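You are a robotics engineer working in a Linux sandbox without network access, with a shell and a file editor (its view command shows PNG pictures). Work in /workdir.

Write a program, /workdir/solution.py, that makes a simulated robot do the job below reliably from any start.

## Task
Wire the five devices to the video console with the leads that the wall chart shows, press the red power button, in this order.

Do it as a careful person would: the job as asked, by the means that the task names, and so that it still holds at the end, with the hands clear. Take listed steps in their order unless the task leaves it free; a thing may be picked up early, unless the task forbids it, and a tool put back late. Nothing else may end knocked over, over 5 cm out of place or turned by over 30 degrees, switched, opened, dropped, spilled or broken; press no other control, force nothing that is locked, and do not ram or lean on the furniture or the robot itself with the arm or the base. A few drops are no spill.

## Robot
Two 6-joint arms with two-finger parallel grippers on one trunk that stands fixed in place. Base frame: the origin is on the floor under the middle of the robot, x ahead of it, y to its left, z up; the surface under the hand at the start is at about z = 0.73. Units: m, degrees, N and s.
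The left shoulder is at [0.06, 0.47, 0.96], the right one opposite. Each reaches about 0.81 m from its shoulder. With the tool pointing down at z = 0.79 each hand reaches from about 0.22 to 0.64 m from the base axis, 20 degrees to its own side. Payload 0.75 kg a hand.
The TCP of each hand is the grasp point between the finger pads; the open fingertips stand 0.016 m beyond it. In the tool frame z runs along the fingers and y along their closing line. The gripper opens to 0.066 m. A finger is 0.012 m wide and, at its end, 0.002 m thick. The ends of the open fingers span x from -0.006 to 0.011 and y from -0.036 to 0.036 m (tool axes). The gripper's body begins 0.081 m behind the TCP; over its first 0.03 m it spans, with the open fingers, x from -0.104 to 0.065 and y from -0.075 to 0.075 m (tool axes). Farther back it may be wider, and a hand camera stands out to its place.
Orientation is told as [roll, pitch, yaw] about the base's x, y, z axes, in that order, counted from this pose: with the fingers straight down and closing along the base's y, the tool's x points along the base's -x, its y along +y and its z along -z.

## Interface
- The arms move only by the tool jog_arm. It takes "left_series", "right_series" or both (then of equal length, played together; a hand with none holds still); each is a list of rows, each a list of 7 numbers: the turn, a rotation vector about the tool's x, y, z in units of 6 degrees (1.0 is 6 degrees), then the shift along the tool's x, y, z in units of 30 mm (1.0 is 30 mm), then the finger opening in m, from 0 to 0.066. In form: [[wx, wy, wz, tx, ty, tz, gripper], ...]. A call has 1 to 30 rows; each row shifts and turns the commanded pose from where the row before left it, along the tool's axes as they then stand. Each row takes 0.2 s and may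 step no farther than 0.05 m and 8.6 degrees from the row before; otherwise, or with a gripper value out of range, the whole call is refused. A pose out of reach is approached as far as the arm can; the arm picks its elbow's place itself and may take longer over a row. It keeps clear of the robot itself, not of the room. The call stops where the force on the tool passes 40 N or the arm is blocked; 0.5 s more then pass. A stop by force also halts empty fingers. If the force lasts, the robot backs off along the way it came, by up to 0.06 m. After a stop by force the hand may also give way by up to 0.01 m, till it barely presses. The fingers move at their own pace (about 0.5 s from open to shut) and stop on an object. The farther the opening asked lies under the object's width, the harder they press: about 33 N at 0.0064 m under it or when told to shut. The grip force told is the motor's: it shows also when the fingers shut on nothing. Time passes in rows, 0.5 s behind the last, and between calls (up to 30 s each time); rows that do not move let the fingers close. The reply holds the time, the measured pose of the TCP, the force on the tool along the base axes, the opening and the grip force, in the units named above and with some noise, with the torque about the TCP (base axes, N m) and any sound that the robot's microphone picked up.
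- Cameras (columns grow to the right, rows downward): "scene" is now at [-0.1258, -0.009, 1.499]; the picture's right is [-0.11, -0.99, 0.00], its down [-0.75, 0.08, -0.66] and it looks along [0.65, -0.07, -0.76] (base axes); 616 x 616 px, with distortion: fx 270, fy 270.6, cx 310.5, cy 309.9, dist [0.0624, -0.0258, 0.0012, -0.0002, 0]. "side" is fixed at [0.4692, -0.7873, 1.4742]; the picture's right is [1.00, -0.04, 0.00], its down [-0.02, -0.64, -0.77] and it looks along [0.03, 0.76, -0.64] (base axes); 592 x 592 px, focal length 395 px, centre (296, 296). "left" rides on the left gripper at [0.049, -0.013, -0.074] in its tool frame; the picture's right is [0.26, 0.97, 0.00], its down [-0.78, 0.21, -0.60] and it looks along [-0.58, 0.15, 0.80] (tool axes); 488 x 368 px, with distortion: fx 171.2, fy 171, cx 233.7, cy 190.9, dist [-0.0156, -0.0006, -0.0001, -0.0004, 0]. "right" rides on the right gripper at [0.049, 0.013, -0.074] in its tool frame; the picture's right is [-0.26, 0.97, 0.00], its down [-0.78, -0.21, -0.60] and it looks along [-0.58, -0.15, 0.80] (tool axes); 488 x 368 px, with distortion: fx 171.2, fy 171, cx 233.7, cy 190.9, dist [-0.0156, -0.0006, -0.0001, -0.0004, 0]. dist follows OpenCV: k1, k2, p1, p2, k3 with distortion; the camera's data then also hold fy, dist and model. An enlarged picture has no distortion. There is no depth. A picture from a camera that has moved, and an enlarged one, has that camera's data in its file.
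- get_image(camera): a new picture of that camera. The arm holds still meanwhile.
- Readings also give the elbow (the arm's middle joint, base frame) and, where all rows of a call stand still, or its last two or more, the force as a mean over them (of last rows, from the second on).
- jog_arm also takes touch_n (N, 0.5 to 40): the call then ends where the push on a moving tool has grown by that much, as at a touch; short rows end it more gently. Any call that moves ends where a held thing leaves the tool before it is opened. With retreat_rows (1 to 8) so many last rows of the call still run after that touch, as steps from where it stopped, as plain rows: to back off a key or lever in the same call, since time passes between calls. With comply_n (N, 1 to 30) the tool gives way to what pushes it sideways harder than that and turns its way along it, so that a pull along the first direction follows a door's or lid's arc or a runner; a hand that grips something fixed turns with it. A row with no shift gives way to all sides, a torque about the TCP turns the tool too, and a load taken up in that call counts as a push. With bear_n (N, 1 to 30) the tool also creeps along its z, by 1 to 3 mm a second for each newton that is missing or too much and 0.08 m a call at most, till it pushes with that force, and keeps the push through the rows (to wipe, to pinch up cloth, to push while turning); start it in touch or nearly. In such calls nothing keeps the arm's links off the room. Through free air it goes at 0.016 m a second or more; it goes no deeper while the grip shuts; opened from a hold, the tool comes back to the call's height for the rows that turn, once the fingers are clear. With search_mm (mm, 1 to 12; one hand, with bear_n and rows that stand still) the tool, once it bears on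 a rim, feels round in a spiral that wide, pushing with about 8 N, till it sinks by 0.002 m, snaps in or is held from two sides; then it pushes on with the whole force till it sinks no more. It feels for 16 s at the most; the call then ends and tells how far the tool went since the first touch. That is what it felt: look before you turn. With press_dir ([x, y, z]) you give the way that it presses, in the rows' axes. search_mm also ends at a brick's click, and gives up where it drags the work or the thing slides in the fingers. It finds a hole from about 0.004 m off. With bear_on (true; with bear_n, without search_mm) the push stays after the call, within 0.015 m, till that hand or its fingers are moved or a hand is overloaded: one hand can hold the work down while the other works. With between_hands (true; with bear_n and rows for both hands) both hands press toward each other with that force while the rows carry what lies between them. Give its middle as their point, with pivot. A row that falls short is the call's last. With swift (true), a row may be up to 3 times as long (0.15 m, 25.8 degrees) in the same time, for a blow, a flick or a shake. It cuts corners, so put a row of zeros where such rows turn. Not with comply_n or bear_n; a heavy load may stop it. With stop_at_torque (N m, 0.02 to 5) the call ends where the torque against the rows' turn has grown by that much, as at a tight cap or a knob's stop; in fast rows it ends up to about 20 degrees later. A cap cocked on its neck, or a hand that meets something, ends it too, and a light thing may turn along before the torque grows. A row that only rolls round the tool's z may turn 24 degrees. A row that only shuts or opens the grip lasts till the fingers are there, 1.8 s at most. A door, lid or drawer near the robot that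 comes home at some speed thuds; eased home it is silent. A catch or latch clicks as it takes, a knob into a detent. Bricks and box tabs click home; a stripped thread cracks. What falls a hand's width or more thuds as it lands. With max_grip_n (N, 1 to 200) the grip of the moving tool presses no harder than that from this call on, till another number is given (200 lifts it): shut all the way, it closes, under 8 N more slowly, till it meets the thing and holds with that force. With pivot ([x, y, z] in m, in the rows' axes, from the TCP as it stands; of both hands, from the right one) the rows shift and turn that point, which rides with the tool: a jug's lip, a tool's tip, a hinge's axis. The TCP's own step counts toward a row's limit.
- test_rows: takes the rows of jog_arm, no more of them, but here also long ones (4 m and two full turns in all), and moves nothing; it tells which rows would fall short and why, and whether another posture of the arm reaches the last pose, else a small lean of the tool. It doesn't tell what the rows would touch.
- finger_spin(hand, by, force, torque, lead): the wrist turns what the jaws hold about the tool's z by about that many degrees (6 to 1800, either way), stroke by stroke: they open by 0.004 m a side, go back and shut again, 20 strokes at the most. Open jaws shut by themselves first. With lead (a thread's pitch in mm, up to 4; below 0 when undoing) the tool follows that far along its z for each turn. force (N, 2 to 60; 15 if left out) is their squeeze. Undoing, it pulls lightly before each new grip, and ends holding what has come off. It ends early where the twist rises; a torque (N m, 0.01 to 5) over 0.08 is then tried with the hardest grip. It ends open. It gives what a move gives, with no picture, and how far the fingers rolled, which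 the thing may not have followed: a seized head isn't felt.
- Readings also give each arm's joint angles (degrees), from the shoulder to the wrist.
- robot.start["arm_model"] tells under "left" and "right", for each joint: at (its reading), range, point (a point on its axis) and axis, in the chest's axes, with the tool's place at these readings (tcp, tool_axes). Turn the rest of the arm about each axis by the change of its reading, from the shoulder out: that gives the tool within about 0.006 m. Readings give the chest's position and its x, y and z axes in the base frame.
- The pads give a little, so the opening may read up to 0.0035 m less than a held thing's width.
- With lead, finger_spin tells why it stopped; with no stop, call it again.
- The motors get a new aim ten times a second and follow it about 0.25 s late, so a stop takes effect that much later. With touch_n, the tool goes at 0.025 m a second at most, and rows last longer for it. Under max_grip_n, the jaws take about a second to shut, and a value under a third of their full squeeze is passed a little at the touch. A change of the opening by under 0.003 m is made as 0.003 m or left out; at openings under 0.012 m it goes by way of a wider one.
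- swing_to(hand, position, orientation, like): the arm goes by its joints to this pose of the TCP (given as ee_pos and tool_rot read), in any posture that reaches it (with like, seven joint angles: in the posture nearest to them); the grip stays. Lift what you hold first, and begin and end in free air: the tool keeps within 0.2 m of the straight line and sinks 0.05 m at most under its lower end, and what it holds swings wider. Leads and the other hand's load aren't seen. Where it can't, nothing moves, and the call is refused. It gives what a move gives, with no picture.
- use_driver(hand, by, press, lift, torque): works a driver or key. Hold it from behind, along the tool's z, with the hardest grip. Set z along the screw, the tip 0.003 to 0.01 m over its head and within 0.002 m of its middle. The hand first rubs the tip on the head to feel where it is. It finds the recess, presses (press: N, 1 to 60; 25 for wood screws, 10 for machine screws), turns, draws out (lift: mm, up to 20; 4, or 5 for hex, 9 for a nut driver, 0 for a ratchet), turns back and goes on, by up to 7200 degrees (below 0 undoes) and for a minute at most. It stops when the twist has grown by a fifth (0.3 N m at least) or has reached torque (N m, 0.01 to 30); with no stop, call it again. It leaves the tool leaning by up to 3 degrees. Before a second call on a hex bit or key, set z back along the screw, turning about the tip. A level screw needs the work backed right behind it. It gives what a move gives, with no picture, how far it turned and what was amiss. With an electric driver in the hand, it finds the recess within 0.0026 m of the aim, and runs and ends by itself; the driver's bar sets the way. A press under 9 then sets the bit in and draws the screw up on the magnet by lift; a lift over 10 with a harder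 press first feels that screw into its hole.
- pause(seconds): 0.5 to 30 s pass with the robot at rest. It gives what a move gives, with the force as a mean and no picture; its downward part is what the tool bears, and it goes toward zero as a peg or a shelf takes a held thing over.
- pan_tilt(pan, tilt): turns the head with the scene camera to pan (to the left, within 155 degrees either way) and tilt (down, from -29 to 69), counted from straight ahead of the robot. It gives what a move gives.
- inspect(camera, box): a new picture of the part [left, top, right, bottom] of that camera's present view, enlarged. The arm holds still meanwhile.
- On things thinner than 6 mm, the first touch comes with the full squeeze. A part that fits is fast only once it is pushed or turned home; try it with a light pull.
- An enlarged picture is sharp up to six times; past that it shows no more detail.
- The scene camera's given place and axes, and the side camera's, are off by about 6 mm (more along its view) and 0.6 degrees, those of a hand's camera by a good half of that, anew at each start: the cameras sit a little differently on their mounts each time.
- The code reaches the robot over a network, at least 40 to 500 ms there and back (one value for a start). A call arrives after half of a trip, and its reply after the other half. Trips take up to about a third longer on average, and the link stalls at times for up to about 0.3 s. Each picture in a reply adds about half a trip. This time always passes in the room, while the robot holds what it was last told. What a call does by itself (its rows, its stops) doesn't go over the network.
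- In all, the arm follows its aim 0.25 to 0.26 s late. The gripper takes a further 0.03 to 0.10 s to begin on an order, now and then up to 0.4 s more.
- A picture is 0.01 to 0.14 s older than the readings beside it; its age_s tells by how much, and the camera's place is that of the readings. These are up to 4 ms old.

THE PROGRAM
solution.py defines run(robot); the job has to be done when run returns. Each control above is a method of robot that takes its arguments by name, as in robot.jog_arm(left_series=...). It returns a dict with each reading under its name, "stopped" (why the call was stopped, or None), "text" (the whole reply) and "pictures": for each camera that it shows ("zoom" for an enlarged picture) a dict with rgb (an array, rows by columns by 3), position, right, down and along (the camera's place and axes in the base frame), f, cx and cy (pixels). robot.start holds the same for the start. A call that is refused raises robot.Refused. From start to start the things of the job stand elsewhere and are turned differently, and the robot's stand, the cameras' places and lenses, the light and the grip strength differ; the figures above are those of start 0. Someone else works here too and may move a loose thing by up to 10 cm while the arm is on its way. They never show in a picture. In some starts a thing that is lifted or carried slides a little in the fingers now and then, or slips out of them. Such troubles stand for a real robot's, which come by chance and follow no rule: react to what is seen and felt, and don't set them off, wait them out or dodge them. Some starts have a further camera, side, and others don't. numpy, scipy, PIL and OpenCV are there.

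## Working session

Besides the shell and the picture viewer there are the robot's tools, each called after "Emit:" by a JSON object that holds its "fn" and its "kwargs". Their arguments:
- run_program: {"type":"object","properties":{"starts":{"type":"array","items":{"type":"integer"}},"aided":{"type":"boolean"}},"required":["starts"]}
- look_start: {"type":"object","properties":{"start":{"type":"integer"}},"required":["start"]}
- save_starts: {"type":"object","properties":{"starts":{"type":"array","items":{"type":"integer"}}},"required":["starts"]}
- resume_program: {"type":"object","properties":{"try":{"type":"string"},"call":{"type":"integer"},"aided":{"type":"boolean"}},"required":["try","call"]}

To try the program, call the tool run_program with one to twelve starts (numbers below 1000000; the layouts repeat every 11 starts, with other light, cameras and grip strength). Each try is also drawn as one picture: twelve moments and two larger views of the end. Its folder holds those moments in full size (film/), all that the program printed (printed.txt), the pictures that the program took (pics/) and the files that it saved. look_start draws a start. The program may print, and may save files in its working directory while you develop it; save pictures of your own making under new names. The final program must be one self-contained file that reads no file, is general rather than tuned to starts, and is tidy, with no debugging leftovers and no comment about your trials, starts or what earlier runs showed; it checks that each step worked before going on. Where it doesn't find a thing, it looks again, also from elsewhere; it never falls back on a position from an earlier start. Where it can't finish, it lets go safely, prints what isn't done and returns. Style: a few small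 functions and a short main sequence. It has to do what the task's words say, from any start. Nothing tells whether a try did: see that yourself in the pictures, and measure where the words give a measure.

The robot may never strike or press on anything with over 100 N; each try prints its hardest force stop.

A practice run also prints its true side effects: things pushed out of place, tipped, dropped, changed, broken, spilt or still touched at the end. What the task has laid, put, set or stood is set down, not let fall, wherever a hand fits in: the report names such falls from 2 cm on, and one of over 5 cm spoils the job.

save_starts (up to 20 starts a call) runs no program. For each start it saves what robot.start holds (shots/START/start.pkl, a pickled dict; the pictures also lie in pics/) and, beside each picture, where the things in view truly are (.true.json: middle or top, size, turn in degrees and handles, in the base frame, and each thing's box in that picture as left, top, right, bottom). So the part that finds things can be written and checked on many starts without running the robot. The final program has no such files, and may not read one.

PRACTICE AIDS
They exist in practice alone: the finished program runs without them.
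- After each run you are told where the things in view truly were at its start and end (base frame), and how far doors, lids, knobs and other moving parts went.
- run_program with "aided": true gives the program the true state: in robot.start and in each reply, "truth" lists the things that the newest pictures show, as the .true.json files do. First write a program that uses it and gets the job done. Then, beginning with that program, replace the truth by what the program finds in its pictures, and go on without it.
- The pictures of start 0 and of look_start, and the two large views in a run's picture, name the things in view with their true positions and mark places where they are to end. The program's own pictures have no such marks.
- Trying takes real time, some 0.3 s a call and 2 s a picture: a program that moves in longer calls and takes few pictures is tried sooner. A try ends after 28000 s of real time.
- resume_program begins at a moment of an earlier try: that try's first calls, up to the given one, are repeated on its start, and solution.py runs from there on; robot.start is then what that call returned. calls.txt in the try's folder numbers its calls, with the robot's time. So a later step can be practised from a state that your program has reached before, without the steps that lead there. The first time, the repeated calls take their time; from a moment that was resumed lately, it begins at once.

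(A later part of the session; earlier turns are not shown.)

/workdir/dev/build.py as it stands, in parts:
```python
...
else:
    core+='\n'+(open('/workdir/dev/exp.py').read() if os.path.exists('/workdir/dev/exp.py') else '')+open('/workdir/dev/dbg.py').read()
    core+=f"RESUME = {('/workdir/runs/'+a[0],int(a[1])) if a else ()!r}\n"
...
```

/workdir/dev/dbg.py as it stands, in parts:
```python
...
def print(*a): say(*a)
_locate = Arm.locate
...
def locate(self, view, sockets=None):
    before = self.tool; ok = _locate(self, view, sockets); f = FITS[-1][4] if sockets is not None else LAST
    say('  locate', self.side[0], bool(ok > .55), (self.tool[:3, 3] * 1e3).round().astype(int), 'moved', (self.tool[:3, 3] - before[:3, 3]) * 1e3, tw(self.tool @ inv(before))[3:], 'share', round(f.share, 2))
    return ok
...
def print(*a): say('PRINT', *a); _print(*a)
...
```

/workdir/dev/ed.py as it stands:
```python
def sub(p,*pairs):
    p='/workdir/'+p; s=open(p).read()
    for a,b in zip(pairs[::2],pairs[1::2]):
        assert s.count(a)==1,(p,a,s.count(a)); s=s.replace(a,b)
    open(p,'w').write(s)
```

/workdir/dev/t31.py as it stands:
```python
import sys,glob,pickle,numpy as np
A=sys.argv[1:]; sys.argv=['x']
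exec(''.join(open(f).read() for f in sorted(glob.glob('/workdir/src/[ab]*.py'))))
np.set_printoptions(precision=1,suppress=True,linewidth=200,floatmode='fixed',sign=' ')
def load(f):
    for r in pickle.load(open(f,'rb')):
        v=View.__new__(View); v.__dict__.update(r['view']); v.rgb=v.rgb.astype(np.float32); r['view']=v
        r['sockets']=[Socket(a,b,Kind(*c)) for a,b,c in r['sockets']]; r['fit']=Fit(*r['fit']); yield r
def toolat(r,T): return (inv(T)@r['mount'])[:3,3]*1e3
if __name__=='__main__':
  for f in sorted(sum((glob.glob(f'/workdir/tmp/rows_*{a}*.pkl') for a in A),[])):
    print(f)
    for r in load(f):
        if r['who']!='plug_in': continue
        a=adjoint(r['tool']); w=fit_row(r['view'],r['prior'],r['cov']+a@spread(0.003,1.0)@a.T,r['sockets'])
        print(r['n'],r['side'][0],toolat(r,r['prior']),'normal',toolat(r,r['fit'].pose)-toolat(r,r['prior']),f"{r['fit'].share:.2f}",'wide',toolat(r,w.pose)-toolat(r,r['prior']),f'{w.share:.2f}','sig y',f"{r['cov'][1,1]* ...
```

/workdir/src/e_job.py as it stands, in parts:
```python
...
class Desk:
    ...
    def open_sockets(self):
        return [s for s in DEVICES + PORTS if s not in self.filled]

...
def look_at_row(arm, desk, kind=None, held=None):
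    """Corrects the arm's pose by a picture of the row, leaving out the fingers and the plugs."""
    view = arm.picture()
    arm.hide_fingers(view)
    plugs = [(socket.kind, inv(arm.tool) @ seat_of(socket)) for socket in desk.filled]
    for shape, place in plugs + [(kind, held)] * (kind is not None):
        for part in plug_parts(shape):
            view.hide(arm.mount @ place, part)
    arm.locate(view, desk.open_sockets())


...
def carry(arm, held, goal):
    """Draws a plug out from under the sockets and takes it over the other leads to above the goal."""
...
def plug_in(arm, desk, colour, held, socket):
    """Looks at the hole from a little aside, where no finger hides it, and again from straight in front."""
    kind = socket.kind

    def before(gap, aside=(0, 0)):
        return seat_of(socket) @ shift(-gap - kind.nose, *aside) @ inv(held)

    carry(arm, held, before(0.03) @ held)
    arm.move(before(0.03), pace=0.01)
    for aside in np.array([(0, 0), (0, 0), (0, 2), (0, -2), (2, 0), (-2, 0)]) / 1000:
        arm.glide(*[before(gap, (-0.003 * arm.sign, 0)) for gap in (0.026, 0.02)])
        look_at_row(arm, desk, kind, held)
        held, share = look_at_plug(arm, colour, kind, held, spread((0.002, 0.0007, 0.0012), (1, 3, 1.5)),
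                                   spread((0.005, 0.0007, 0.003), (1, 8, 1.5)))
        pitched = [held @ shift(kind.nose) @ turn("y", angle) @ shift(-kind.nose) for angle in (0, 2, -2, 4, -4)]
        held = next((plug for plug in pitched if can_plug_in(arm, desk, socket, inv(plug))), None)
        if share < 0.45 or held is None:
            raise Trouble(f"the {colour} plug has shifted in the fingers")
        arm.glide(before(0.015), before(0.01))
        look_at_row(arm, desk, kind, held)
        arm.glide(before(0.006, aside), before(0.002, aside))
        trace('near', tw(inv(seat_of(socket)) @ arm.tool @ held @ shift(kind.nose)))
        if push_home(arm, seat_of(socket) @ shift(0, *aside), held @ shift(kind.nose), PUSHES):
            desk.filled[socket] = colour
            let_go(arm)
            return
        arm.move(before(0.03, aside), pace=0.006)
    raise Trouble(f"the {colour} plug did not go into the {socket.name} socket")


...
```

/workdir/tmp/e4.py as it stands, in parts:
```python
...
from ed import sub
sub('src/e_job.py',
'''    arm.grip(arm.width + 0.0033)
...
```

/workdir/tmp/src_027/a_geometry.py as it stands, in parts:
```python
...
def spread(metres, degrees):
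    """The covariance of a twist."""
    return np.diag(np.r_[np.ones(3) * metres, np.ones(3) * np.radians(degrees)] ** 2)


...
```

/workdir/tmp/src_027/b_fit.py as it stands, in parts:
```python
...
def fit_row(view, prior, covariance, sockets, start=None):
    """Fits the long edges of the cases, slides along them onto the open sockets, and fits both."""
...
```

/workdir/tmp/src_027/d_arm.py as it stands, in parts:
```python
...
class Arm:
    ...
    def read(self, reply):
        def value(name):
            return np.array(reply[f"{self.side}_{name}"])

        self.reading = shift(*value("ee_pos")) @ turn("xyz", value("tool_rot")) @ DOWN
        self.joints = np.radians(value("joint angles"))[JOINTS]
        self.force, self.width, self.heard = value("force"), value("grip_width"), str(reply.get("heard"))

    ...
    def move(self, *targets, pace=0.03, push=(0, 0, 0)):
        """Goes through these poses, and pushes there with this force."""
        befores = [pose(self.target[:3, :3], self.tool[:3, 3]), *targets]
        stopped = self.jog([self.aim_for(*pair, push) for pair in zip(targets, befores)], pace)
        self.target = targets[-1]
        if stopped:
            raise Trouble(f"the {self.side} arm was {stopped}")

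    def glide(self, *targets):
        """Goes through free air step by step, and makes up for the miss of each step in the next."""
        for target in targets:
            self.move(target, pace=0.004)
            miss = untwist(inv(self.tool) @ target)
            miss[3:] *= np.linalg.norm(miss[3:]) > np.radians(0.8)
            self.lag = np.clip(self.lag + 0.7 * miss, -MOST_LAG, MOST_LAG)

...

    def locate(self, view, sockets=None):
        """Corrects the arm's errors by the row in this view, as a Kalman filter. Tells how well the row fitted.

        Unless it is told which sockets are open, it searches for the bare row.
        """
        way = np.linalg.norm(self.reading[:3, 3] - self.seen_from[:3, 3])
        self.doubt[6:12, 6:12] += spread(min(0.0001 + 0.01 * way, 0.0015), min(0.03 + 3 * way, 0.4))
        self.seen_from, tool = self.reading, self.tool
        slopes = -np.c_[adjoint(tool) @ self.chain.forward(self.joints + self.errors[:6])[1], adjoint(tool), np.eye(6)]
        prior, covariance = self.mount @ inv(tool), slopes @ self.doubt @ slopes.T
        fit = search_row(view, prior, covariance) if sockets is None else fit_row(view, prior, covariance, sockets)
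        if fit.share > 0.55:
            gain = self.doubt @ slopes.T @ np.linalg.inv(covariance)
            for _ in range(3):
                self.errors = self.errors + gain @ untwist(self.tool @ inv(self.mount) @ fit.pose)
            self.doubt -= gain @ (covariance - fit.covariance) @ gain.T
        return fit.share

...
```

View /workdir/tmp/a.png

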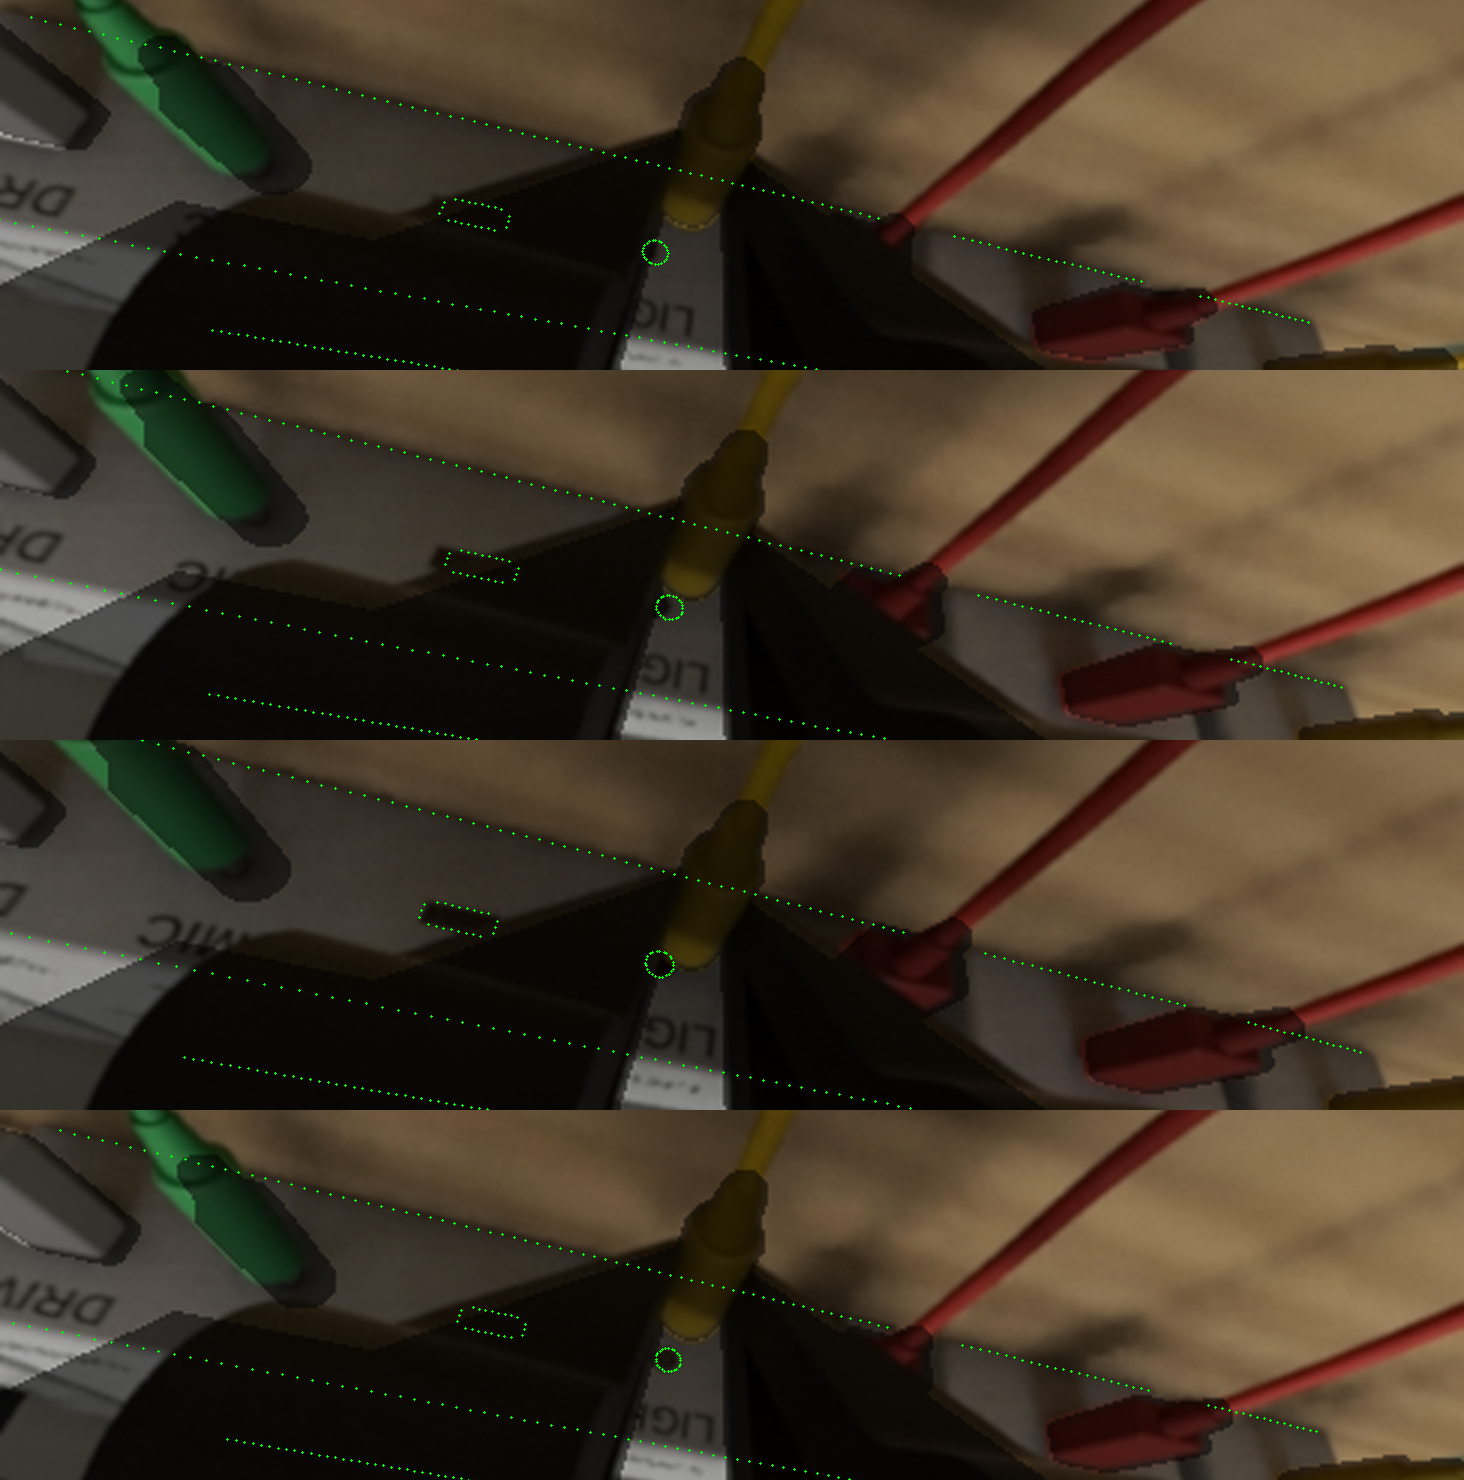

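```bash
cd /workdir && cat > dev/t35.py <<'E'
import sys; B=sys.argv[1:]; sys.argv=['x']
exec(open('/workdir/dev/t31.py').read().split("if __name__")[0])
for f in sorted(glob.glob('/workdir/tmp/rows_*.pkl')):
    print(f); n=0
    for r in load(f):
        out=[]
        for s in (0,0.0015,0.0025,0.004):
            w=fit_row(r['view'],r['prior'],r['cov']+spread((0,s,0),0),r['sockets']); out.append(((toolat(r,w.pose)-toolat(r,r['prior']))[1],w.share))
        n+=1
        if np.ptp([o[0] for o in out])>0.5: print(r['n'],r['who'],r['side'][0],toolat(r,r['prior']),' | '.join(f'{y:.1f} {s:.2f}' for y,s in out),len(r['sockets']))
    print(n,'looks')
E
OMP_NUM_THREADS=1 python3 dev/t35.py
```

```text
/workdir/tmp/rows_027_start104.pkl
50 find_plug r [-128.7 -199.2   54.3] 0.8 0.85 | 1.1 0.85 | 1.3 0.85 | 1.4 0.85 10
246 plug_in l [-50.0 169.2  41.0] -0.2 0.93 | -0.2 0.93 | -0.5 0.94 | -0.7 0.94 6
307 plug_in l [-47.3  50.6  41.0] -0.1 0.81 | 1.3 0.85 | 1.4 0.85 | 1.4 0.85 4
326 plug_in l [-49.3  45.1  42.9] 0.0 0.78 | 2.1 0.83 | 2.2 0.83 | 2.2 0.83 4
345 plug_in l [-50.4  44.5  44.7] 1.3 0.84 | 1.7 0.84 | 1.8 0.83 | 1.9 0.83 4
364 plug_in l [-52.4  44.0  41.3] 0.1 0.84 | 1.0 0.85 | 1.0 0.85 | 1.1 0.85 4
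434 find_plug l [-98.0   0.6  50.9] 0.1 0.95 | 0.2 0.95 | 0.3 0.95 | 1.0 0.97 2
463 plug_in l [-46.0  -0.2  46.6] -0.0 0.86 | 0.4 0.87 | 0.5 0.87 | 0.5 0.87 2
35 looks
/workdir/tmp/rows_027_start106.pkl
211 find_plug l [-131.2  205.1   55.8] 0.9 1.00 | 1.1 1.00 | 1.3 1.00 | 1.4 1.00 6
27 looks
/workdir/tmp/rows_030_start104.pkl
41 plug_in l [-46.7  45.7  42.4] 0.1 0.76 | 0.5 0.75 | 2.6 0.84 | 2.7 0.85 4
45 plug_in l [-38.8  44.0  43.6] -0.1 0.77 | 2.9 0.85 | 3.0 0.85 | 3.2 0.85 4
65 plug_in l [-47.0  41.1  43.4] 1.8 0.82 | 2.2 0.86 | 2.9 0.87 | 2.9 0.86 4
69 plug_in l [-37.6  44.0  43.2] 0.1 0.79 | 1.2 0.85 | 1.4 0.85 | 1.4 0.85 4
89 plug_in l [-47.5  41.0  43.3] 0.1 0.88 | 0.2 0.89 | 1.1 0.88 | 0.2 0.89 4
93 plug_in l [-37.1  43.6  42.6] 0.1 0.82 | 1.2 0.85 | 1.3 0.84 | 1.3 0.85 4
116 plug_in l [-36.9  43.9  43.1] 0.1 0.84 | 1.0 0.85 | 1.0 0.87 | 1.1 0.87 4
139 plug_in l [-35.7  43.4  42.9] 0.0 0.83 | 1.0 0.87 | 1.1 0.88 | 1.2 0.88 4
142 peek l [-28.9  42.8  42.4] 1.3 0.83 | 0.7 0.81 | 0.7 0.81 | 1.5 0.83 4
163 plug_in l [-36.5  45.2  40.4] 0.0 0.82 | 1.1 0.88 | 1.1 0.88 | 1.2 0.88 4
19 looks
```

```bash
cd /workdir && python3 - <<'E'
import sys; sys.path.insert(0,'dev')
from ed import sub
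sub('src/d_arm.py',
'''    def locate(self, view, sockets=None):''','''    def locate(self, view, sockets=None, play=0):''',
'''        Unless it is told which sockets are open, it searches for the bare row.
''','''        Unless it is told which sockets are open, it searches for the bare row. Play is more doubt sideways.
''',
'''        self.seen_from, tool = self.reading, self.tool
''','''        self.doubt[7, 7] += play ** 2
        self.seen_from, tool = self.reading, self.tool
''')
sub('src/e_job.py',
'''    arm.locate(view, desk.open_sockets())
''','''    arm.locate(view, desk.open_sockets(), 0 if kind is None else 0.0025)
''',
'''    kind = socket.kind

    def before(''','''    kind, lookout = socket.kind, (-0.003 * arm.sign, 0)

    def before(''',
'''    carry(arm, held, before(0.03) @ held)
    arm.move(before(0.03), pace=0.01)
''','''    carry(arm, held, before(0.03, lookout) @ held)
    arm.move(before(0.03, lookout), pace=0.01)
''',
'''        arm.glide(*[before(gap, (-0.003 * arm.sign, 0)) for gap in (0.026, 0.02)])
''','''        arm.glide(*[before(gap, lookout) for gap in (0.027, 0.023, 0.019)])
''',
'''        arm.glide(before(0.015), before(0.01))
''','''        arm.glide(before(0.014), before(0.01))
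''')
sub('dev/dbg.py','def locate(self, view, sockets=None):','def locate(self, view, sockets=None, *a):','_locate(self, view, sockets)','_locate(self, view, sockets, *a)')
E
mv dev/exp.py tmp/exp_030.py; : > dev/exp.py; python3 dev/build.py; grep -n "def plug_in" -A 32 src/e_job.py
```

```text
221:def plug_in(arm, desk, colour, held, socket):
222-    """Looks at the hole from a little aside, where no finger hides it, and again from straight in front."""
223-    kind, lookout = socket.kind, (-0.003 * arm.sign, 0)
224-
225-    def before(gap, aside=(0, 0)):
226-        return seat_of(socket) @ shift(-gap - kind.nose, *aside) @ inv(held)
227-
228-    carry(arm, held, before(0.03, lookout) @ held)
229-    arm.move(before(0.03, lookout), pace=0.01)
230-    for aside in np.array([(0, 0), (0, 0), (0, 2), (0, -2), (2, 0), (-2, 0)]) / 1000:
231-        arm.glide(*[before(gap, lookout) for gap in (0.027, 0.023, 0.019)])
232-        look_at_row(arm, desk, kind, held)
233-        held, share = look_at_plug(arm, colour, kind, held, spread((0.002, 0.0007, 0.0012), (1, 3, 1.5)),
234-                                   spread((0.005, 0.0007, 0.003), (1, 8, 1.5)))
235-        pitched = [held @ shift(kind.nose) @ turn("y", angle) @ shift(-kind.nose) for angle in (0, 2, -2, 4, -4)]
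236-        held = next((plug for plug in pitched if can_plug_in(arm, desk, socket, inv(plug))), None)
237-        if share < 0.45 or held is None:
238-            raise Trouble(f"the {colour} plug has shifted in the fingers")
239-        arm.glide(before(0.014), before(0.01))
240-        look_at_row(arm, desk, kind, held)
241-        arm.glide(before(0.006, aside), before(0.002, aside))
242-        trace('near', tw(inv(seat_of(socket)) @ arm.tool @ held @ shift(kind.nose)))
243-        if push_home(arm, seat_of(socket) @ shift(0, *aside), held @ shift(kind.nose), PUSHES):
244-            desk.filled[socket] = colour
245-            let_go(arm)
246-            return
247-        arm.move(before(0.03, aside), pace=0.006)
248-    raise Trouble(f"the {colour} plug did not go into the {socket.name} socket")
249-
250-
251-def make_sure(arm, desk, socket):
252-    """Pushes a plug that seems to stand out of its socket, till a close look shows that it is home."""
253-    kind, seat, grip, nose = socket.kind, seat_of(socket), grip_on(socket.kind), adjoint(shift(0.006))
```

Emit:
{"fn": "run_program", "kwargs": {"starts": [203,209,202,207]}}

```text
start 203: the program ran to its end; ended at 1344 s after 537 calls; force stops 0; side effects: none; picture: runs/031_start203/film.png
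truly, at the start (base frame, m): yellow lead middle [0.315, 0.082, 0.732]; yellow plug middle [0.444, 0.069, 0.736], turned -113.0 degrees; yellow plug middle [0.417, 0.001, 0.736], turned -112.0 degrees; red lead middle [0.35, 0.217, 0.732]; red plug middle [0.434, 0.322, 0.735], turned -53.0 degrees; red plug middle [0.468, 0.26, 0.735], turned -56.0 degrees; green lead middle [0.321, 0.137, 0.736]; green plug middle [0.433, 0.182, 0.736], turned -85.0 degrees; green plug middle [0.459, 0.136, 0.736], turned -81.0 degrees; blue lead middle [0.269, -0.285, 0.732]; blue plug middle [0.371, -0.205, 0.735], turned -68.0 degrees; blue plug middle [0.398, -0.271, 0.735], turned -68.0 degrees; white lead middle [0.278, -0.093, 0.732]; white plug middle [0.405, -0.064, 0.735], turned -93.0 degrees; white plug middle [0.401, -0.136, 0.735], turned -93.0 degrees; red power button middle [0.591, -0.013, 0.789], slid to -0.0 (shut 0.0, open 0.003)
truly, at the end (base frame, m): yellow lead middle [0.395, 0.207, 0.745]; yellow plug middle [0.511, 0.312, 0.758], turned -90.0 degrees; yellow plug middle [0.511, 0.101, 0.758], turned -89.0 degrees; red lead middle [0.387, 0.19, 0.742]; red plug middle [0.51, 0.225, 0.758], turned -90.0 degrees; red plug middle [0.51, 0.145, 0.758], turned -90.0 degrees; green lead middle [0.388, -0.033, 0.742]; green plug middle [0.513, 0.013, 0.758], turned -90.0 degrees; green plug middle [0.513, -0.098, 0.758], turned -90.0 degrees; blue lead middle [0.401, -0.075, 0.744]; blue plug middle [0.51, 0.057, 0.758], turned -90.0 degrees; blue plug middle [0.511, -0.187, 0.758], turned -90.0 degrees; white lead middle [0.401, -0.144, 0.745]; white plug middle [0.51, -0.031, 0.758], turned -89.0 degrees; white plug middle [0.51, -0.28, 0.758], turned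 -90.0 degrees; red power button middle [0.591, -0.013, 0.789], slid to -0.0 (shut 0.0, open 0.003)
truly, parts that move: red power button slides from 0 (shut) to 3 (open) mm: -0 at the start, -0 to 3 on the way, -0 at the end
The five devices are wired and the console is on.

start 209: the program ran to its end; ended at 1621 s after 636 calls; force stops 0; side effects: none; picture: runs/031_start209/film.png
truly, at the start (base frame, m): yellow lead middle [0.317, -0.094, 0.732]; yellow plug middle [0.415, -0.008, 0.736], turned -64.0 degrees; yellow plug middle [0.446, -0.073, 0.736], turned -64.0 degrees; red lead middle [0.35, 0.24, 0.732]; red plug middle [0.462, 0.307, 0.735], turned -75.0 degrees; red plug middle [0.48, 0.237, 0.735], turned -75.0 degrees; green lead middle [0.345, 0.039, 0.732]; green plug middle [0.437, 0.134, 0.736], turned -59.0 degrees; green plug middle [0.473, 0.072, 0.736], turned -59.0 degrees; blue lead middle [0.295, -0.353, 0.732]; blue plug middle [0.398, -0.274, 0.735], turned -68.0 degrees; blue plug middle [0.424, -0.34, 0.735], turned -68.0 degrees; white lead middle [0.289, -0.223, 0.732]; white plug middle [0.382, -0.133, 0.735], turned -62.0 degrees; white plug middle [0.416, -0.196, 0.735], turned -62.0 degrees; red power button middle [0.591, -0.063, 0.789], slid to -0.0 (shut 0.0, open 0.003)
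truly, at the end (base frame, m): yellow lead middle [0.394, 0.154, 0.745]; yellow plug middle [0.51, 0.262, 0.759], turned -89.0 degrees; yellow plug middle [0.511, 0.051, 0.758], turned -90.0 degrees; red lead middle [0.387, 0.14, 0.741]; red plug middle [0.51, 0.175, 0.758], turned -90.0 degrees; red plug middle [0.51, 0.095, 0.758], turned -90.0 degrees; green lead middle [0.387, -0.095, 0.743]; green plug middle [0.513, -0.037, 0.758], turned -90.0 degrees; green plug middle [0.513, -0.148, 0.758], turned -90.0 degrees; blue lead middle [0.399, -0.115, 0.747]; blue plug middle [0.51, 0.007, 0.758], turned -90.0 degrees; blue plug middle [0.511, -0.237, 0.758], turned -90.0 degrees; white lead middle [0.401, -0.205, 0.743]; white plug middle [0.51, -0.081, 0.758], turned -90.0 degrees; white plug middle [0.51, -0.33, 0.758], turned -90.0 degrees; red power button middle [0.591, -0.063, 0.789], slid to -0.0 (shut 0.0, open 0.003)
truly, parts that move: red power button slides from 0 (shut) to 3 (open) mm: -0 at the start, -0 to 3 on the way, -0 at the end
A step went wrong: the white plug has shifted in the fingers.
The five devices are wired and the console is on.

start 202: the program ran to its end; ended at 1619 s after 615 calls; force stops 0; side effects: none; picture: runs/031_start202/film.png
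truly, at the start (base frame, m): yellow lead middle [0.343, -0.051, 0.732]; yellow plug middle [0.453, 0.019, 0.736], turned -74.0 degrees; yellow plug middle [0.474, -0.05, 0.736], turned -74.0 degrees; red lead middle [0.317, 0.175, 0.735]; red plug middle [0.411, 0.269, 0.735], turned -60.0 degrees; red plug middle [0.441, 0.202, 0.736], turned -60.0 degrees; green lead middle [0.323, 0.149, 0.733]; green plug middle [0.458, 0.141, 0.736], turned -109.0 degrees; green plug middle [0.43, 0.074, 0.736], turned -105.0 degrees; blue lead middle [0.326, -0.341, 0.732]; blue plug middle [0.447, -0.293, 0.735], turned -85.0 degrees; blue plug middle [0.454, -0.365, 0.735], turned -85.0 degrees; white lead middle [0.309, -0.161, 0.732]; white plug middle [0.436, -0.132, 0.735], turned -93.0 degrees; white plug middle [0.432, -0.204, 0.735], turned -93.0 degrees; red power button middle [0.591, -0.063, 0.789], slid to -0.0 (shut 0.0, open 0.003)
truly, at the end (base frame, m): yellow lead middle [0.395, 0.157, 0.745]; yellow plug middle [0.511, 0.262, 0.758], turned -90.0 degrees; yellow plug middle [0.511, 0.051, 0.758], turned -90.0 degrees; red lead middle [0.387, 0.139, 0.742]; red plug middle [0.51, 0.175, 0.758], turned -90.0 degrees; red plug middle [0.51, 0.095, 0.758], turned -90.0 degrees; green lead middle [0.387, -0.088, 0.742]; green plug middle [0.513, -0.037, 0.758], turned -90.0 degrees; green plug middle [0.513, -0.148, 0.758], turned -90.0 degrees; blue lead middle [0.399, -0.116, 0.745]; blue plug middle [0.51, 0.007, 0.758], turned -90.0 degrees; blue plug middle [0.51, -0.237, 0.758], turned -90.0 degrees; white lead middle [0.401, -0.205, 0.742]; white plug middle [0.51, -0.081, 0.758], turned -90.0 degrees; white plug middle [0.511, -0.33, 0.758],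 turned -90.0 degrees; red power button middle [0.591, -0.063, 0.789], slid to -0.0 (shut 0.0, open 0.003)
truly, parts that move: red power button slides from 0 (shut) to 3 (open) mm: -0 at the start, -0 to 3 on the way, -0 at the end
The five devices are wired and the console is on.

start 207: the program ran to its end; ended at 1288 s after 530 calls; force stops 0; side effects: none; picture: runs/031_start207/film.png
truly, at the start (base frame, m): yellow lead middle [0.335, -0.047, 0.732]; yellow plug middle [0.461, -0.015, 0.736], turned -92.0 degrees; yellow plug middle [0.458, -0.087, 0.736], turned -92.0 degrees; red lead middle [0.286, 0.259, 0.733]; red plug middle [0.416, 0.276, 0.735], turned -95.0 degrees; red plug middle [0.403, 0.204, 0.735], turned -98.0 degrees; green lead middle [0.32, 0.158, 0.732]; green plug middle [0.448, 0.121, 0.736], turned -118.0 degrees; green plug middle [0.408, 0.06, 0.736], turned -125.0 degrees; blue lead middle [0.27, -0.296, 0.734]; blue plug middle [0.399, -0.282, 0.736], turned -98.0 degrees; blue plug middle [0.388, -0.352, 0.735], turned -102.0 degrees; white lead middle [0.319, -0.239, 0.732]; white plug middle [0.407, -0.142, 0.735], turned -58.0 degrees; white plug middle [0.445, -0.203, 0.735], turned -59.0 degrees; red power button middle [0.591, -0.063, 0.789], slid to -0.0 (shut 0.0, open 0.003)
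truly, at the end (base frame, m): yellow lead middle [0.395, 0.155, 0.746]; yellow plug middle [0.51, 0.262, 0.758], turned -89.0 degrees; yellow plug middle [0.511, 0.051, 0.759], turned -90.0 degrees; red lead middle [0.387, 0.132, 0.745]; red plug middle [0.51, 0.175, 0.758], turned -90.0 degrees; red plug middle [0.51, 0.095, 0.758], turned -90.0 degrees; green lead middle [0.387, -0.091, 0.741]; green plug middle [0.513, -0.037, 0.758], turned -90.0 degrees; green plug middle [0.513, -0.148, 0.758], turned -90.0 degrees; blue lead middle [0.398, -0.114, 0.745]; blue plug middle [0.51, 0.007, 0.757], turned -90.0 degrees; blue plug middle [0.51, -0.236, 0.758], turned -92.0 degrees; white lead middle [0.401, -0.207, 0.744]; white plug middle [0.511, -0.081, 0.758], turned -90.0 degrees; white plug middle [0.51, -0.33, 0.758], turned -90.0 degrees; red power button middle [0.591, -0.063, 0.789], slid to -0.0 (shut 0.0, open 0.003)
truly, parts that move: red power button slides from 0 (shut) to 3 (open) mm: -0 at the start, -0 to 3 on the way, -0 at the end
A step went wrong: the red plug has shifted in the fingers.
The five devices are wired and the console is on.
```

```bash
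cd /workdir && python3 dev/t28.py 031; for s in 209 207; do echo $s; grep -B14 -A3 "PRINT A step" runs/031_start$s/log.txt | cut -c1-150; done
```

```text
failed:
031_start202 ('wd', 'r') 4 fy -0.4 fz 0.9 dy 1.0 dz -1.2 depth 1.1 dpitch 0.51
031_start202 ('bc', 'r') 4 fy 3.4 fz -0.6 dy -1.3 dz -6.1 depth 0.7 dpitch 0.12
031_start202 ('bc', 'r') 4 fy 0.4 fz 0.9 dy 3.6 dz 3.2 depth 0.7 dpitch -0.73
('bc', 'l') 1 0 n 5.0±0.0 fy 0.3±0.0 fz -3.1±0.0 dy -1.6±0.0 dz 0.5±0.0
('bc', 'r') 3 2 n 5.3±0.5 fy -2.9±1.5 fz -0.6±1.3 dy -1.2±0.6 dz -1.7±0.8
('bd', 'r') 4 0 n 4.8±0.4 fy -1.4±0.3 fz -1.5±0.5 dy -0.7±0.6 dz 0.0±0.1
('gc', 'l') 1 0 n 6.0±0.0 fy 1.2±0.0 fz -2.4±0.0 dy -3.5±0.0 dz 0.3±0.0
('gc', 'r') 3 0 n 5.0±0.0 fy -3.1±1.1 fz -0.2±0.7 dy -1.0±0.3 dz -0.4±0.4
('gd', 'r') 4 0 n 5.0±0.0 fy -1.6±0.7 fz -0.8±0.5 dy -0.8±0.6 dz -0.2±0.4
('rc', 'l') 4 0 n 5.2±0.4 fy 0.5±1.6 fz 0.0±0.8 dy -0.2±1.2 dz -0.2±0.2
('rd', 'l') 4 0 n 5.2±0.4 fy 1.6±0.9 fz -1.6±0.7 dy -0.2±0.7 dz -0.1±0.2
('wc', 'r') 4 0 n 5.0±0.0 fy -1.7±0.7 fz -0.2±0.4 dy -1.1±0.6 dz -0.1±0.3
('wd', 'r') 4 1 n 4.5±0.5 fy -1.4±1.0 fz -2.1±0.8 dy -0.4±0.4 dz 0.2±0.3
('yc', 'l') 4 0 n 5.5±0.9 fy 2.1±2.0 fz -1.3±0.4 dy -0.6±0.9 dz 0.5±0.5
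('yd', 'l') 4 0 n 4.8±0.4 fy 1.3±0.8 fz -0.7±0.7 dy -0.3±0.3 dz 0.7±0.5
l fz -5 -3 1 fail 0 n 5.0
l fz -3 -1 9 fail 0 n 5.4
l fz -1 1 7 fail 0 n 5.0
l fz 1 3 1 fail 0 n 5.0
r fz -3 -1 10 fail 0 n 4.8
r fz -1 1 14 fail 3 n 4.8
r fz 1 3 1 fail 0 n 5.0
209
[465] push 10 [ 2.51 -0.92 -0.22 -0.37  0.53 -0.23] [-9.30 -3.60 -1.60]
[466] push 15 [ 4.32 -1.17 -0.71 -0.19  0.52 -0.23] [-14.00  -3.30  -0.30]
[467]    HEARD heard: snap
[467] push 20 [ 9.57 -1.23 -1.10 -0.30  0.03 -0.46] [-21.10  -6.00   5.70]
[474] park [ 2.47  1.20  3.08  0.05  0.90 -0.26]
[476] seated [('r', 1.0, True), ('r', 1.0, True), ('y', 1.0, True), ('y', 1.0, True), ('g', 1.0, True), ('g', 1.0, True), ('b', 1.0, True), ('b', 1.0,
[476] cost 1.8657
[476] plan Wr | y>r g>w b>g b>w 
[476] ===== white video drive right [ -83.00 -277.21  -31.00] 0.016 -30.0 0.0 True
[478]   locate r True [-100 -267   58] moved [ 0.03  1.49 -0.23] [ 0.15  0.09  0.00] share 0.95
[479]   plug [-4.76  4.00  0.89 -0.03 -0.06 -0.10] 1.0 w 26.9
[484]   shut 14.8 z 19.8 [-1.10 -1.60  1.30] [ 44  35 111 -54  37 122]
[490]   locate r True [ -47 -331   44] moved [ 0.66  1.00  0.78] [ 0.07 -0.05 -0.07] share 0.78
[491]   plug [ -0.52  -0.21   3.03   0.10 -15.04  -0.67] 0.78 w 14.8
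[491] PRINT A step went wrong: the white plug has shifted in the fingers.
[498] park [ 7.59 -0.30  6.35  0.51  1.60 -0.53]
[500] seated [('r', 1.0, True), ('r', 1.0, True), ('y', 1.0, True), ('y', 1.0, True), ('g', 1.0, True), ('g', 1.0, True), ('b', 1.0, True), ('b', 1.0,
[500] cost 0.8078
207
[111] push 10 [ 3.73  0.28 -0.19  0.13  0.16  0.18] [-7.00 -0.80 -1.20]
[112] push 15 [ 5.64  0.33 -0.16  0.20 -0.15  0.13] [-13.80   2.30   4.30]
[113]    HEARD heard: snap
[113] push 20 [10.18  0.61 -0.54 -0.09  0.06  0.24] [-18.80   3.20   0.30]
[120] park [ 3.82 -0.60  3.22 -0.10  0.80  0.35]
[122] seated [('r', 1.0, True), ('r', 0.0, False), ('y', 0.0, False), ('y', 0.0, False), ('g', 0.01, False), ('g', 0.01, False), ('b', 0.0, False), ('
[122] cost 16.8204
[122] plan Rl Gr(-25) Gr Yl Yr Gl Bl(-11) Wr Br Bl Wl | g>y b>w 
[122] ===== red studio camera left [-92.47 273.75  26.50] 0.016 -30.0 0.0 True
[124]   locate l True [-109  267   59] moved [ 0.32  0.10 -0.58] [-0.06  0.01  0.08] share 0.98
[125]   plug [ 0.52  0.18 -0.43 -0.03 -0.20  0.11] 1.0 w 30.8
[130]   shut 18.9 z 19.9 [-0.60  1.20  1.20] [ 44  33 117 -64  33 122]
[136]   locate l True [-49 165  41] moved [ 0.06  0.17  0.48] [ 0.08  0.02 -0.00] share 0.98
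[137]   plug [ -0.51   0.27   1.31  -0.17 -23.45   0.61] 0.81 w 18.8
[137] PRINT A step went wrong: the red plug has shifted in the fingers.
[144] park [ 2.57  0.20  2.44 -0.25  0.60  0.09]
[146] seated [('r', 1.0, True), ('r', 0.0, False), ('y', 0.0, False), ('y', 0.0, False), ('g', 0.0, False), ('g', 0.01, False), ('b', 0.0, False), ('b
[146] cost 16.7244
```

```bash
cd /workdir && for s in 203 209 202 207; do echo $s; grep "=====\|tug\|sure?" runs/031_start$s/log.txt | awk '{printf "%s%s%s ", substr($3,1,1), substr($4,1,1), ($NF=="True"?"":"*")}'; echo; grep -c "^\[[0-9]*\] near" runs/031_start$s/log.txt; done
```

```text
203
wv yc* wc* gd* gc rc rs gd* yk yc wc bc* gd bp bc bc vd* 
10
209
bc* gd* gc* wv* rc* rs yk yc* wc bc* gd gc bp rc yc bc wv wv cC* cL* vd* 
10
202
rc* yc* wc* rs* wc bc* wv gd* gc* gd* gc* rs rc yk yc gc gd bp bc 
13
207
gd* gc* wc* rc rs rs gd* gd yk yc* gc bc* wv bp bc wc yc 
10
```

```bash
cd /workdir && awk '/===== blue console SCREEN/{c++} c>=2' runs/031_start202/log.txt | grep -v "seated\|cost" | cut -c1-130 | head -48; grep -A22 "===== white video" runs/031_start202/log.txt | cut -c1-130 | tail -20
```

```text
[530] ===== blue console SCREEN right [ -95.14 -164.93   28.00] 0.016 -26.0 0.0 True
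[532]   locate r True [-116 -175   55] moved [-0.16  0.02 -0.15] [-0.17  0.04  0.10] share 0.84
[533]   plug [-1.14  1.50  0.56  0.04 -0.37  1.25] 0.81 w 31.0
[538]   shut 19.1 z 20.8 [-4.90 -3.70  7.20] [ 44  32 114 -39   8  54]
[544]   locate r True [-48   1  40] moved [-0.20 -0.84 -0.80] [ 0.07 -0.12 -0.02] share 0.93
[545]   plug [ 0.27 -0.08  1.63  0.08 -0.44  0.45] 0.74 w 18.8
[548]   locate r True [-39   2  39] moved [ 0.04  0.59 -0.02] [ 0.01 -0.00  0.00] share 0.92
[550] near [-1.81  0.22 -5.15  0.01 -0.09 -0.28]
[551] push 1 [ 0.23 -0.83 -4.85 -0.51  0.34 -0.46] [-5.40 -5.20  1.40]
[552] push 5 [ 0.53 -1.13 -5.56 -0.60  0.36 -0.21] [-4.60 -0.50 -2.40]
[553] push 10 [ 0.72 -1.43 -5.45 -0.69  0.36 -0.15] [-8.00  2.10 -1.40]
[554] push 15 [ 0.71 -1.32 -6.07 -0.51  0.36 -0.26] [-9.70  4.70  0.10]
[560]   locate r True [-48   3  40] moved [-0.02 -0.03 -0.01] [ 0.00  0.02 -0.02] share 0.92
[561]   plug [-0.15 -0.02  0.09 -0.06  0.12 -0.22] 0.73 w 18.8
[564]   locate r True [-39  -1  40] moved [-0.03 -0.34  0.14] [-0.00 -0.01 -0.01] share 0.9
[566] near [-1.12 -0.26 -2.95 -0.31  0.05 -0.67]
[567] push 1 [ 0.26  5.77  6.43  0.51  0.13 -0.42] [-7.10 -5.20  0.70]
[568] push 5 [ 0.30  4.42  2.57 -0.04 -0.03  0.03] [-6.50 -1.50 -1.50]
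[569] push 10 [ 0.50  4.02  2.68 -0.04 -0.03 -0.17] [-8.50  2.00  2.20]
[570] push 15 [ 0.67  3.58  3.25 -0.04  0.06 -0.27] [-15.40  -1.20  -0.40]
[576]   locate r True [-48   4  40] moved [ 0.03  0.41  0.06] [-0.01 -0.00 -0.00] share 0.91
[577]   plug [ 0.01 -0.06  0.19 -0.05 -0.73 -0.16] 0.75 w 18.8
[580]   locate r True [-40   0  38] moved [-0.01 -0.34 -0.12] [ 0.00  0.00  0.01] share 0.92
[582] near [-0.61 -0.48 -0.83 -0.17  0.04 -0.56]
[583] push 1 [ 0.63  0.62 -2.17 -0.51  0.48 -0.36] [-9.10 -7.70  2.50]
[584] push 5 [ 2.10 -0.57 -1.97 -0.51  0.48 -0.56] [-3.30  0.20 -3.30]
[585] push 10 [ 2.85 -0.91 -2.26 -0.70  0.30 -0.34] [-13.00  -4.50  -0.80]
[586] push 15 [ 4.73 -1.31 -2.63 -0.59  0.60 -0.61] [-15.20  -5.00  -2.70]
[587]    HEARD heard: snap
[587] push 20 [ 9.70 -1.94 -2.81 -0.25  0.20 -0.54] [-16.50  -1.30  -1.50]
[594] park [ 2.26  0.00  3.31 -0.05  0.80 -0.09]
[596] depths r-0.0 r-0.2 y-0.2 y-0.3 g1.2 g1.3 b1.3 b1.1 w-0.9 w-0.5
[597] button [ 67.00 -70.00  61.00   0.00   0.00   0.00] 496
[599]   locate r True [-33 -76 111] moved [-0.93  0.09  0.43] [-0.07 -0.18  0.08] share 0.95
[600]   shut 0.0 z 111.0 [-2.60 -2.00  0.10] [ 56  42  84 -68  44 105]
[606]    HEARD heard: click
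[606] press 5 [ 5.18 -0.79  0.90] [-2.50 -5.00  7.10] click
[613] park [ 2.47  0.70  2.27  0.25  0.90 -0.26]
[614] lamp 99
[615] PRINT The five devices are wired and the console is on.
[170]   shut 15.1 z 20.8 [-0.50 -0.90  0.80] [ 46  34 114 -64  23 110]
[176]   locate r True [ -48 -332   44] moved [-0.13  1.22  0.08] [ 0.09 -0.16  0.05] share 0.99
[177]   plug [ 1.28  0.10  2.65  0.23 -0.48  0.82] 0.73 w 15.1
[180]   locate r True [ -41 -335   42] moved [-0.08 -0.10  0.04] [ 0.01  0.01 -0.01] share 0.98
[182] near [-1.92  0.07 -0.58  0.44  0.54 -0.11]
[183] push 1 [ 0.99  0.81 -0.46  0.18  0.58  0.05] [-8.40 -1.20  3.40]
[184] push 5 [ 1.08  0.84 -0.77  0.08  0.47 -0.00] [-14.10  -1.30   5.60]
[185] push 10 [ 1.31  1.03 -1.14  0.26  0.44 -0.51] [-21.10  -1.30   6.30]
[186] push 15 [ 1.09  0.96 -1.18  0.29  0.91 -0.11] [-17.40   0.60  -4.60]
[192]   locate r True [ -50 -332   42] moved [-0.03 -0.06  0.08] [ 0.01 -0.03 -0.01] share 0.99
[193]   plug [-0.39 -0.06  0.03  0.16  0.51 -0.47] 0.74 w 15.1
[196]   locate r True [ -41 -335   42] moved [-0.01  0.21 -0.05] [-0.03 -0.02 -0.01] share 0.99
[198] near [-1.70 -0.60 -0.49 -0.06  0.48 -0.04]
[199] push 1 [ 0.94  0.06 -0.13  0.02  0.40  0.01] [-7.50 -1.10  3.60]
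[200] push 5 [ 3.16 -0.77  0.10 -0.07  0.43 -0.04] [-9.30 -1.40  3.20]
[201] push 10 [ 4.28 -0.91  0.01 -0.06  0.54 -0.34] [-12.60  -1.50  -1.40]
[202] push 15 [ 5.40 -1.04  0.14 -0.06  0.57 -0.24] [-17.50  -2.30   0.50]
[203]    HEARD heard: snap
[203] push 20 [ 9.05 -1.12  0.22  0.20  0.48 -0.39] [-11.60  -1.10  -7.60]
[210] park [ 8.39  0.30  7.74  0.40  1.80 -0.18]
```

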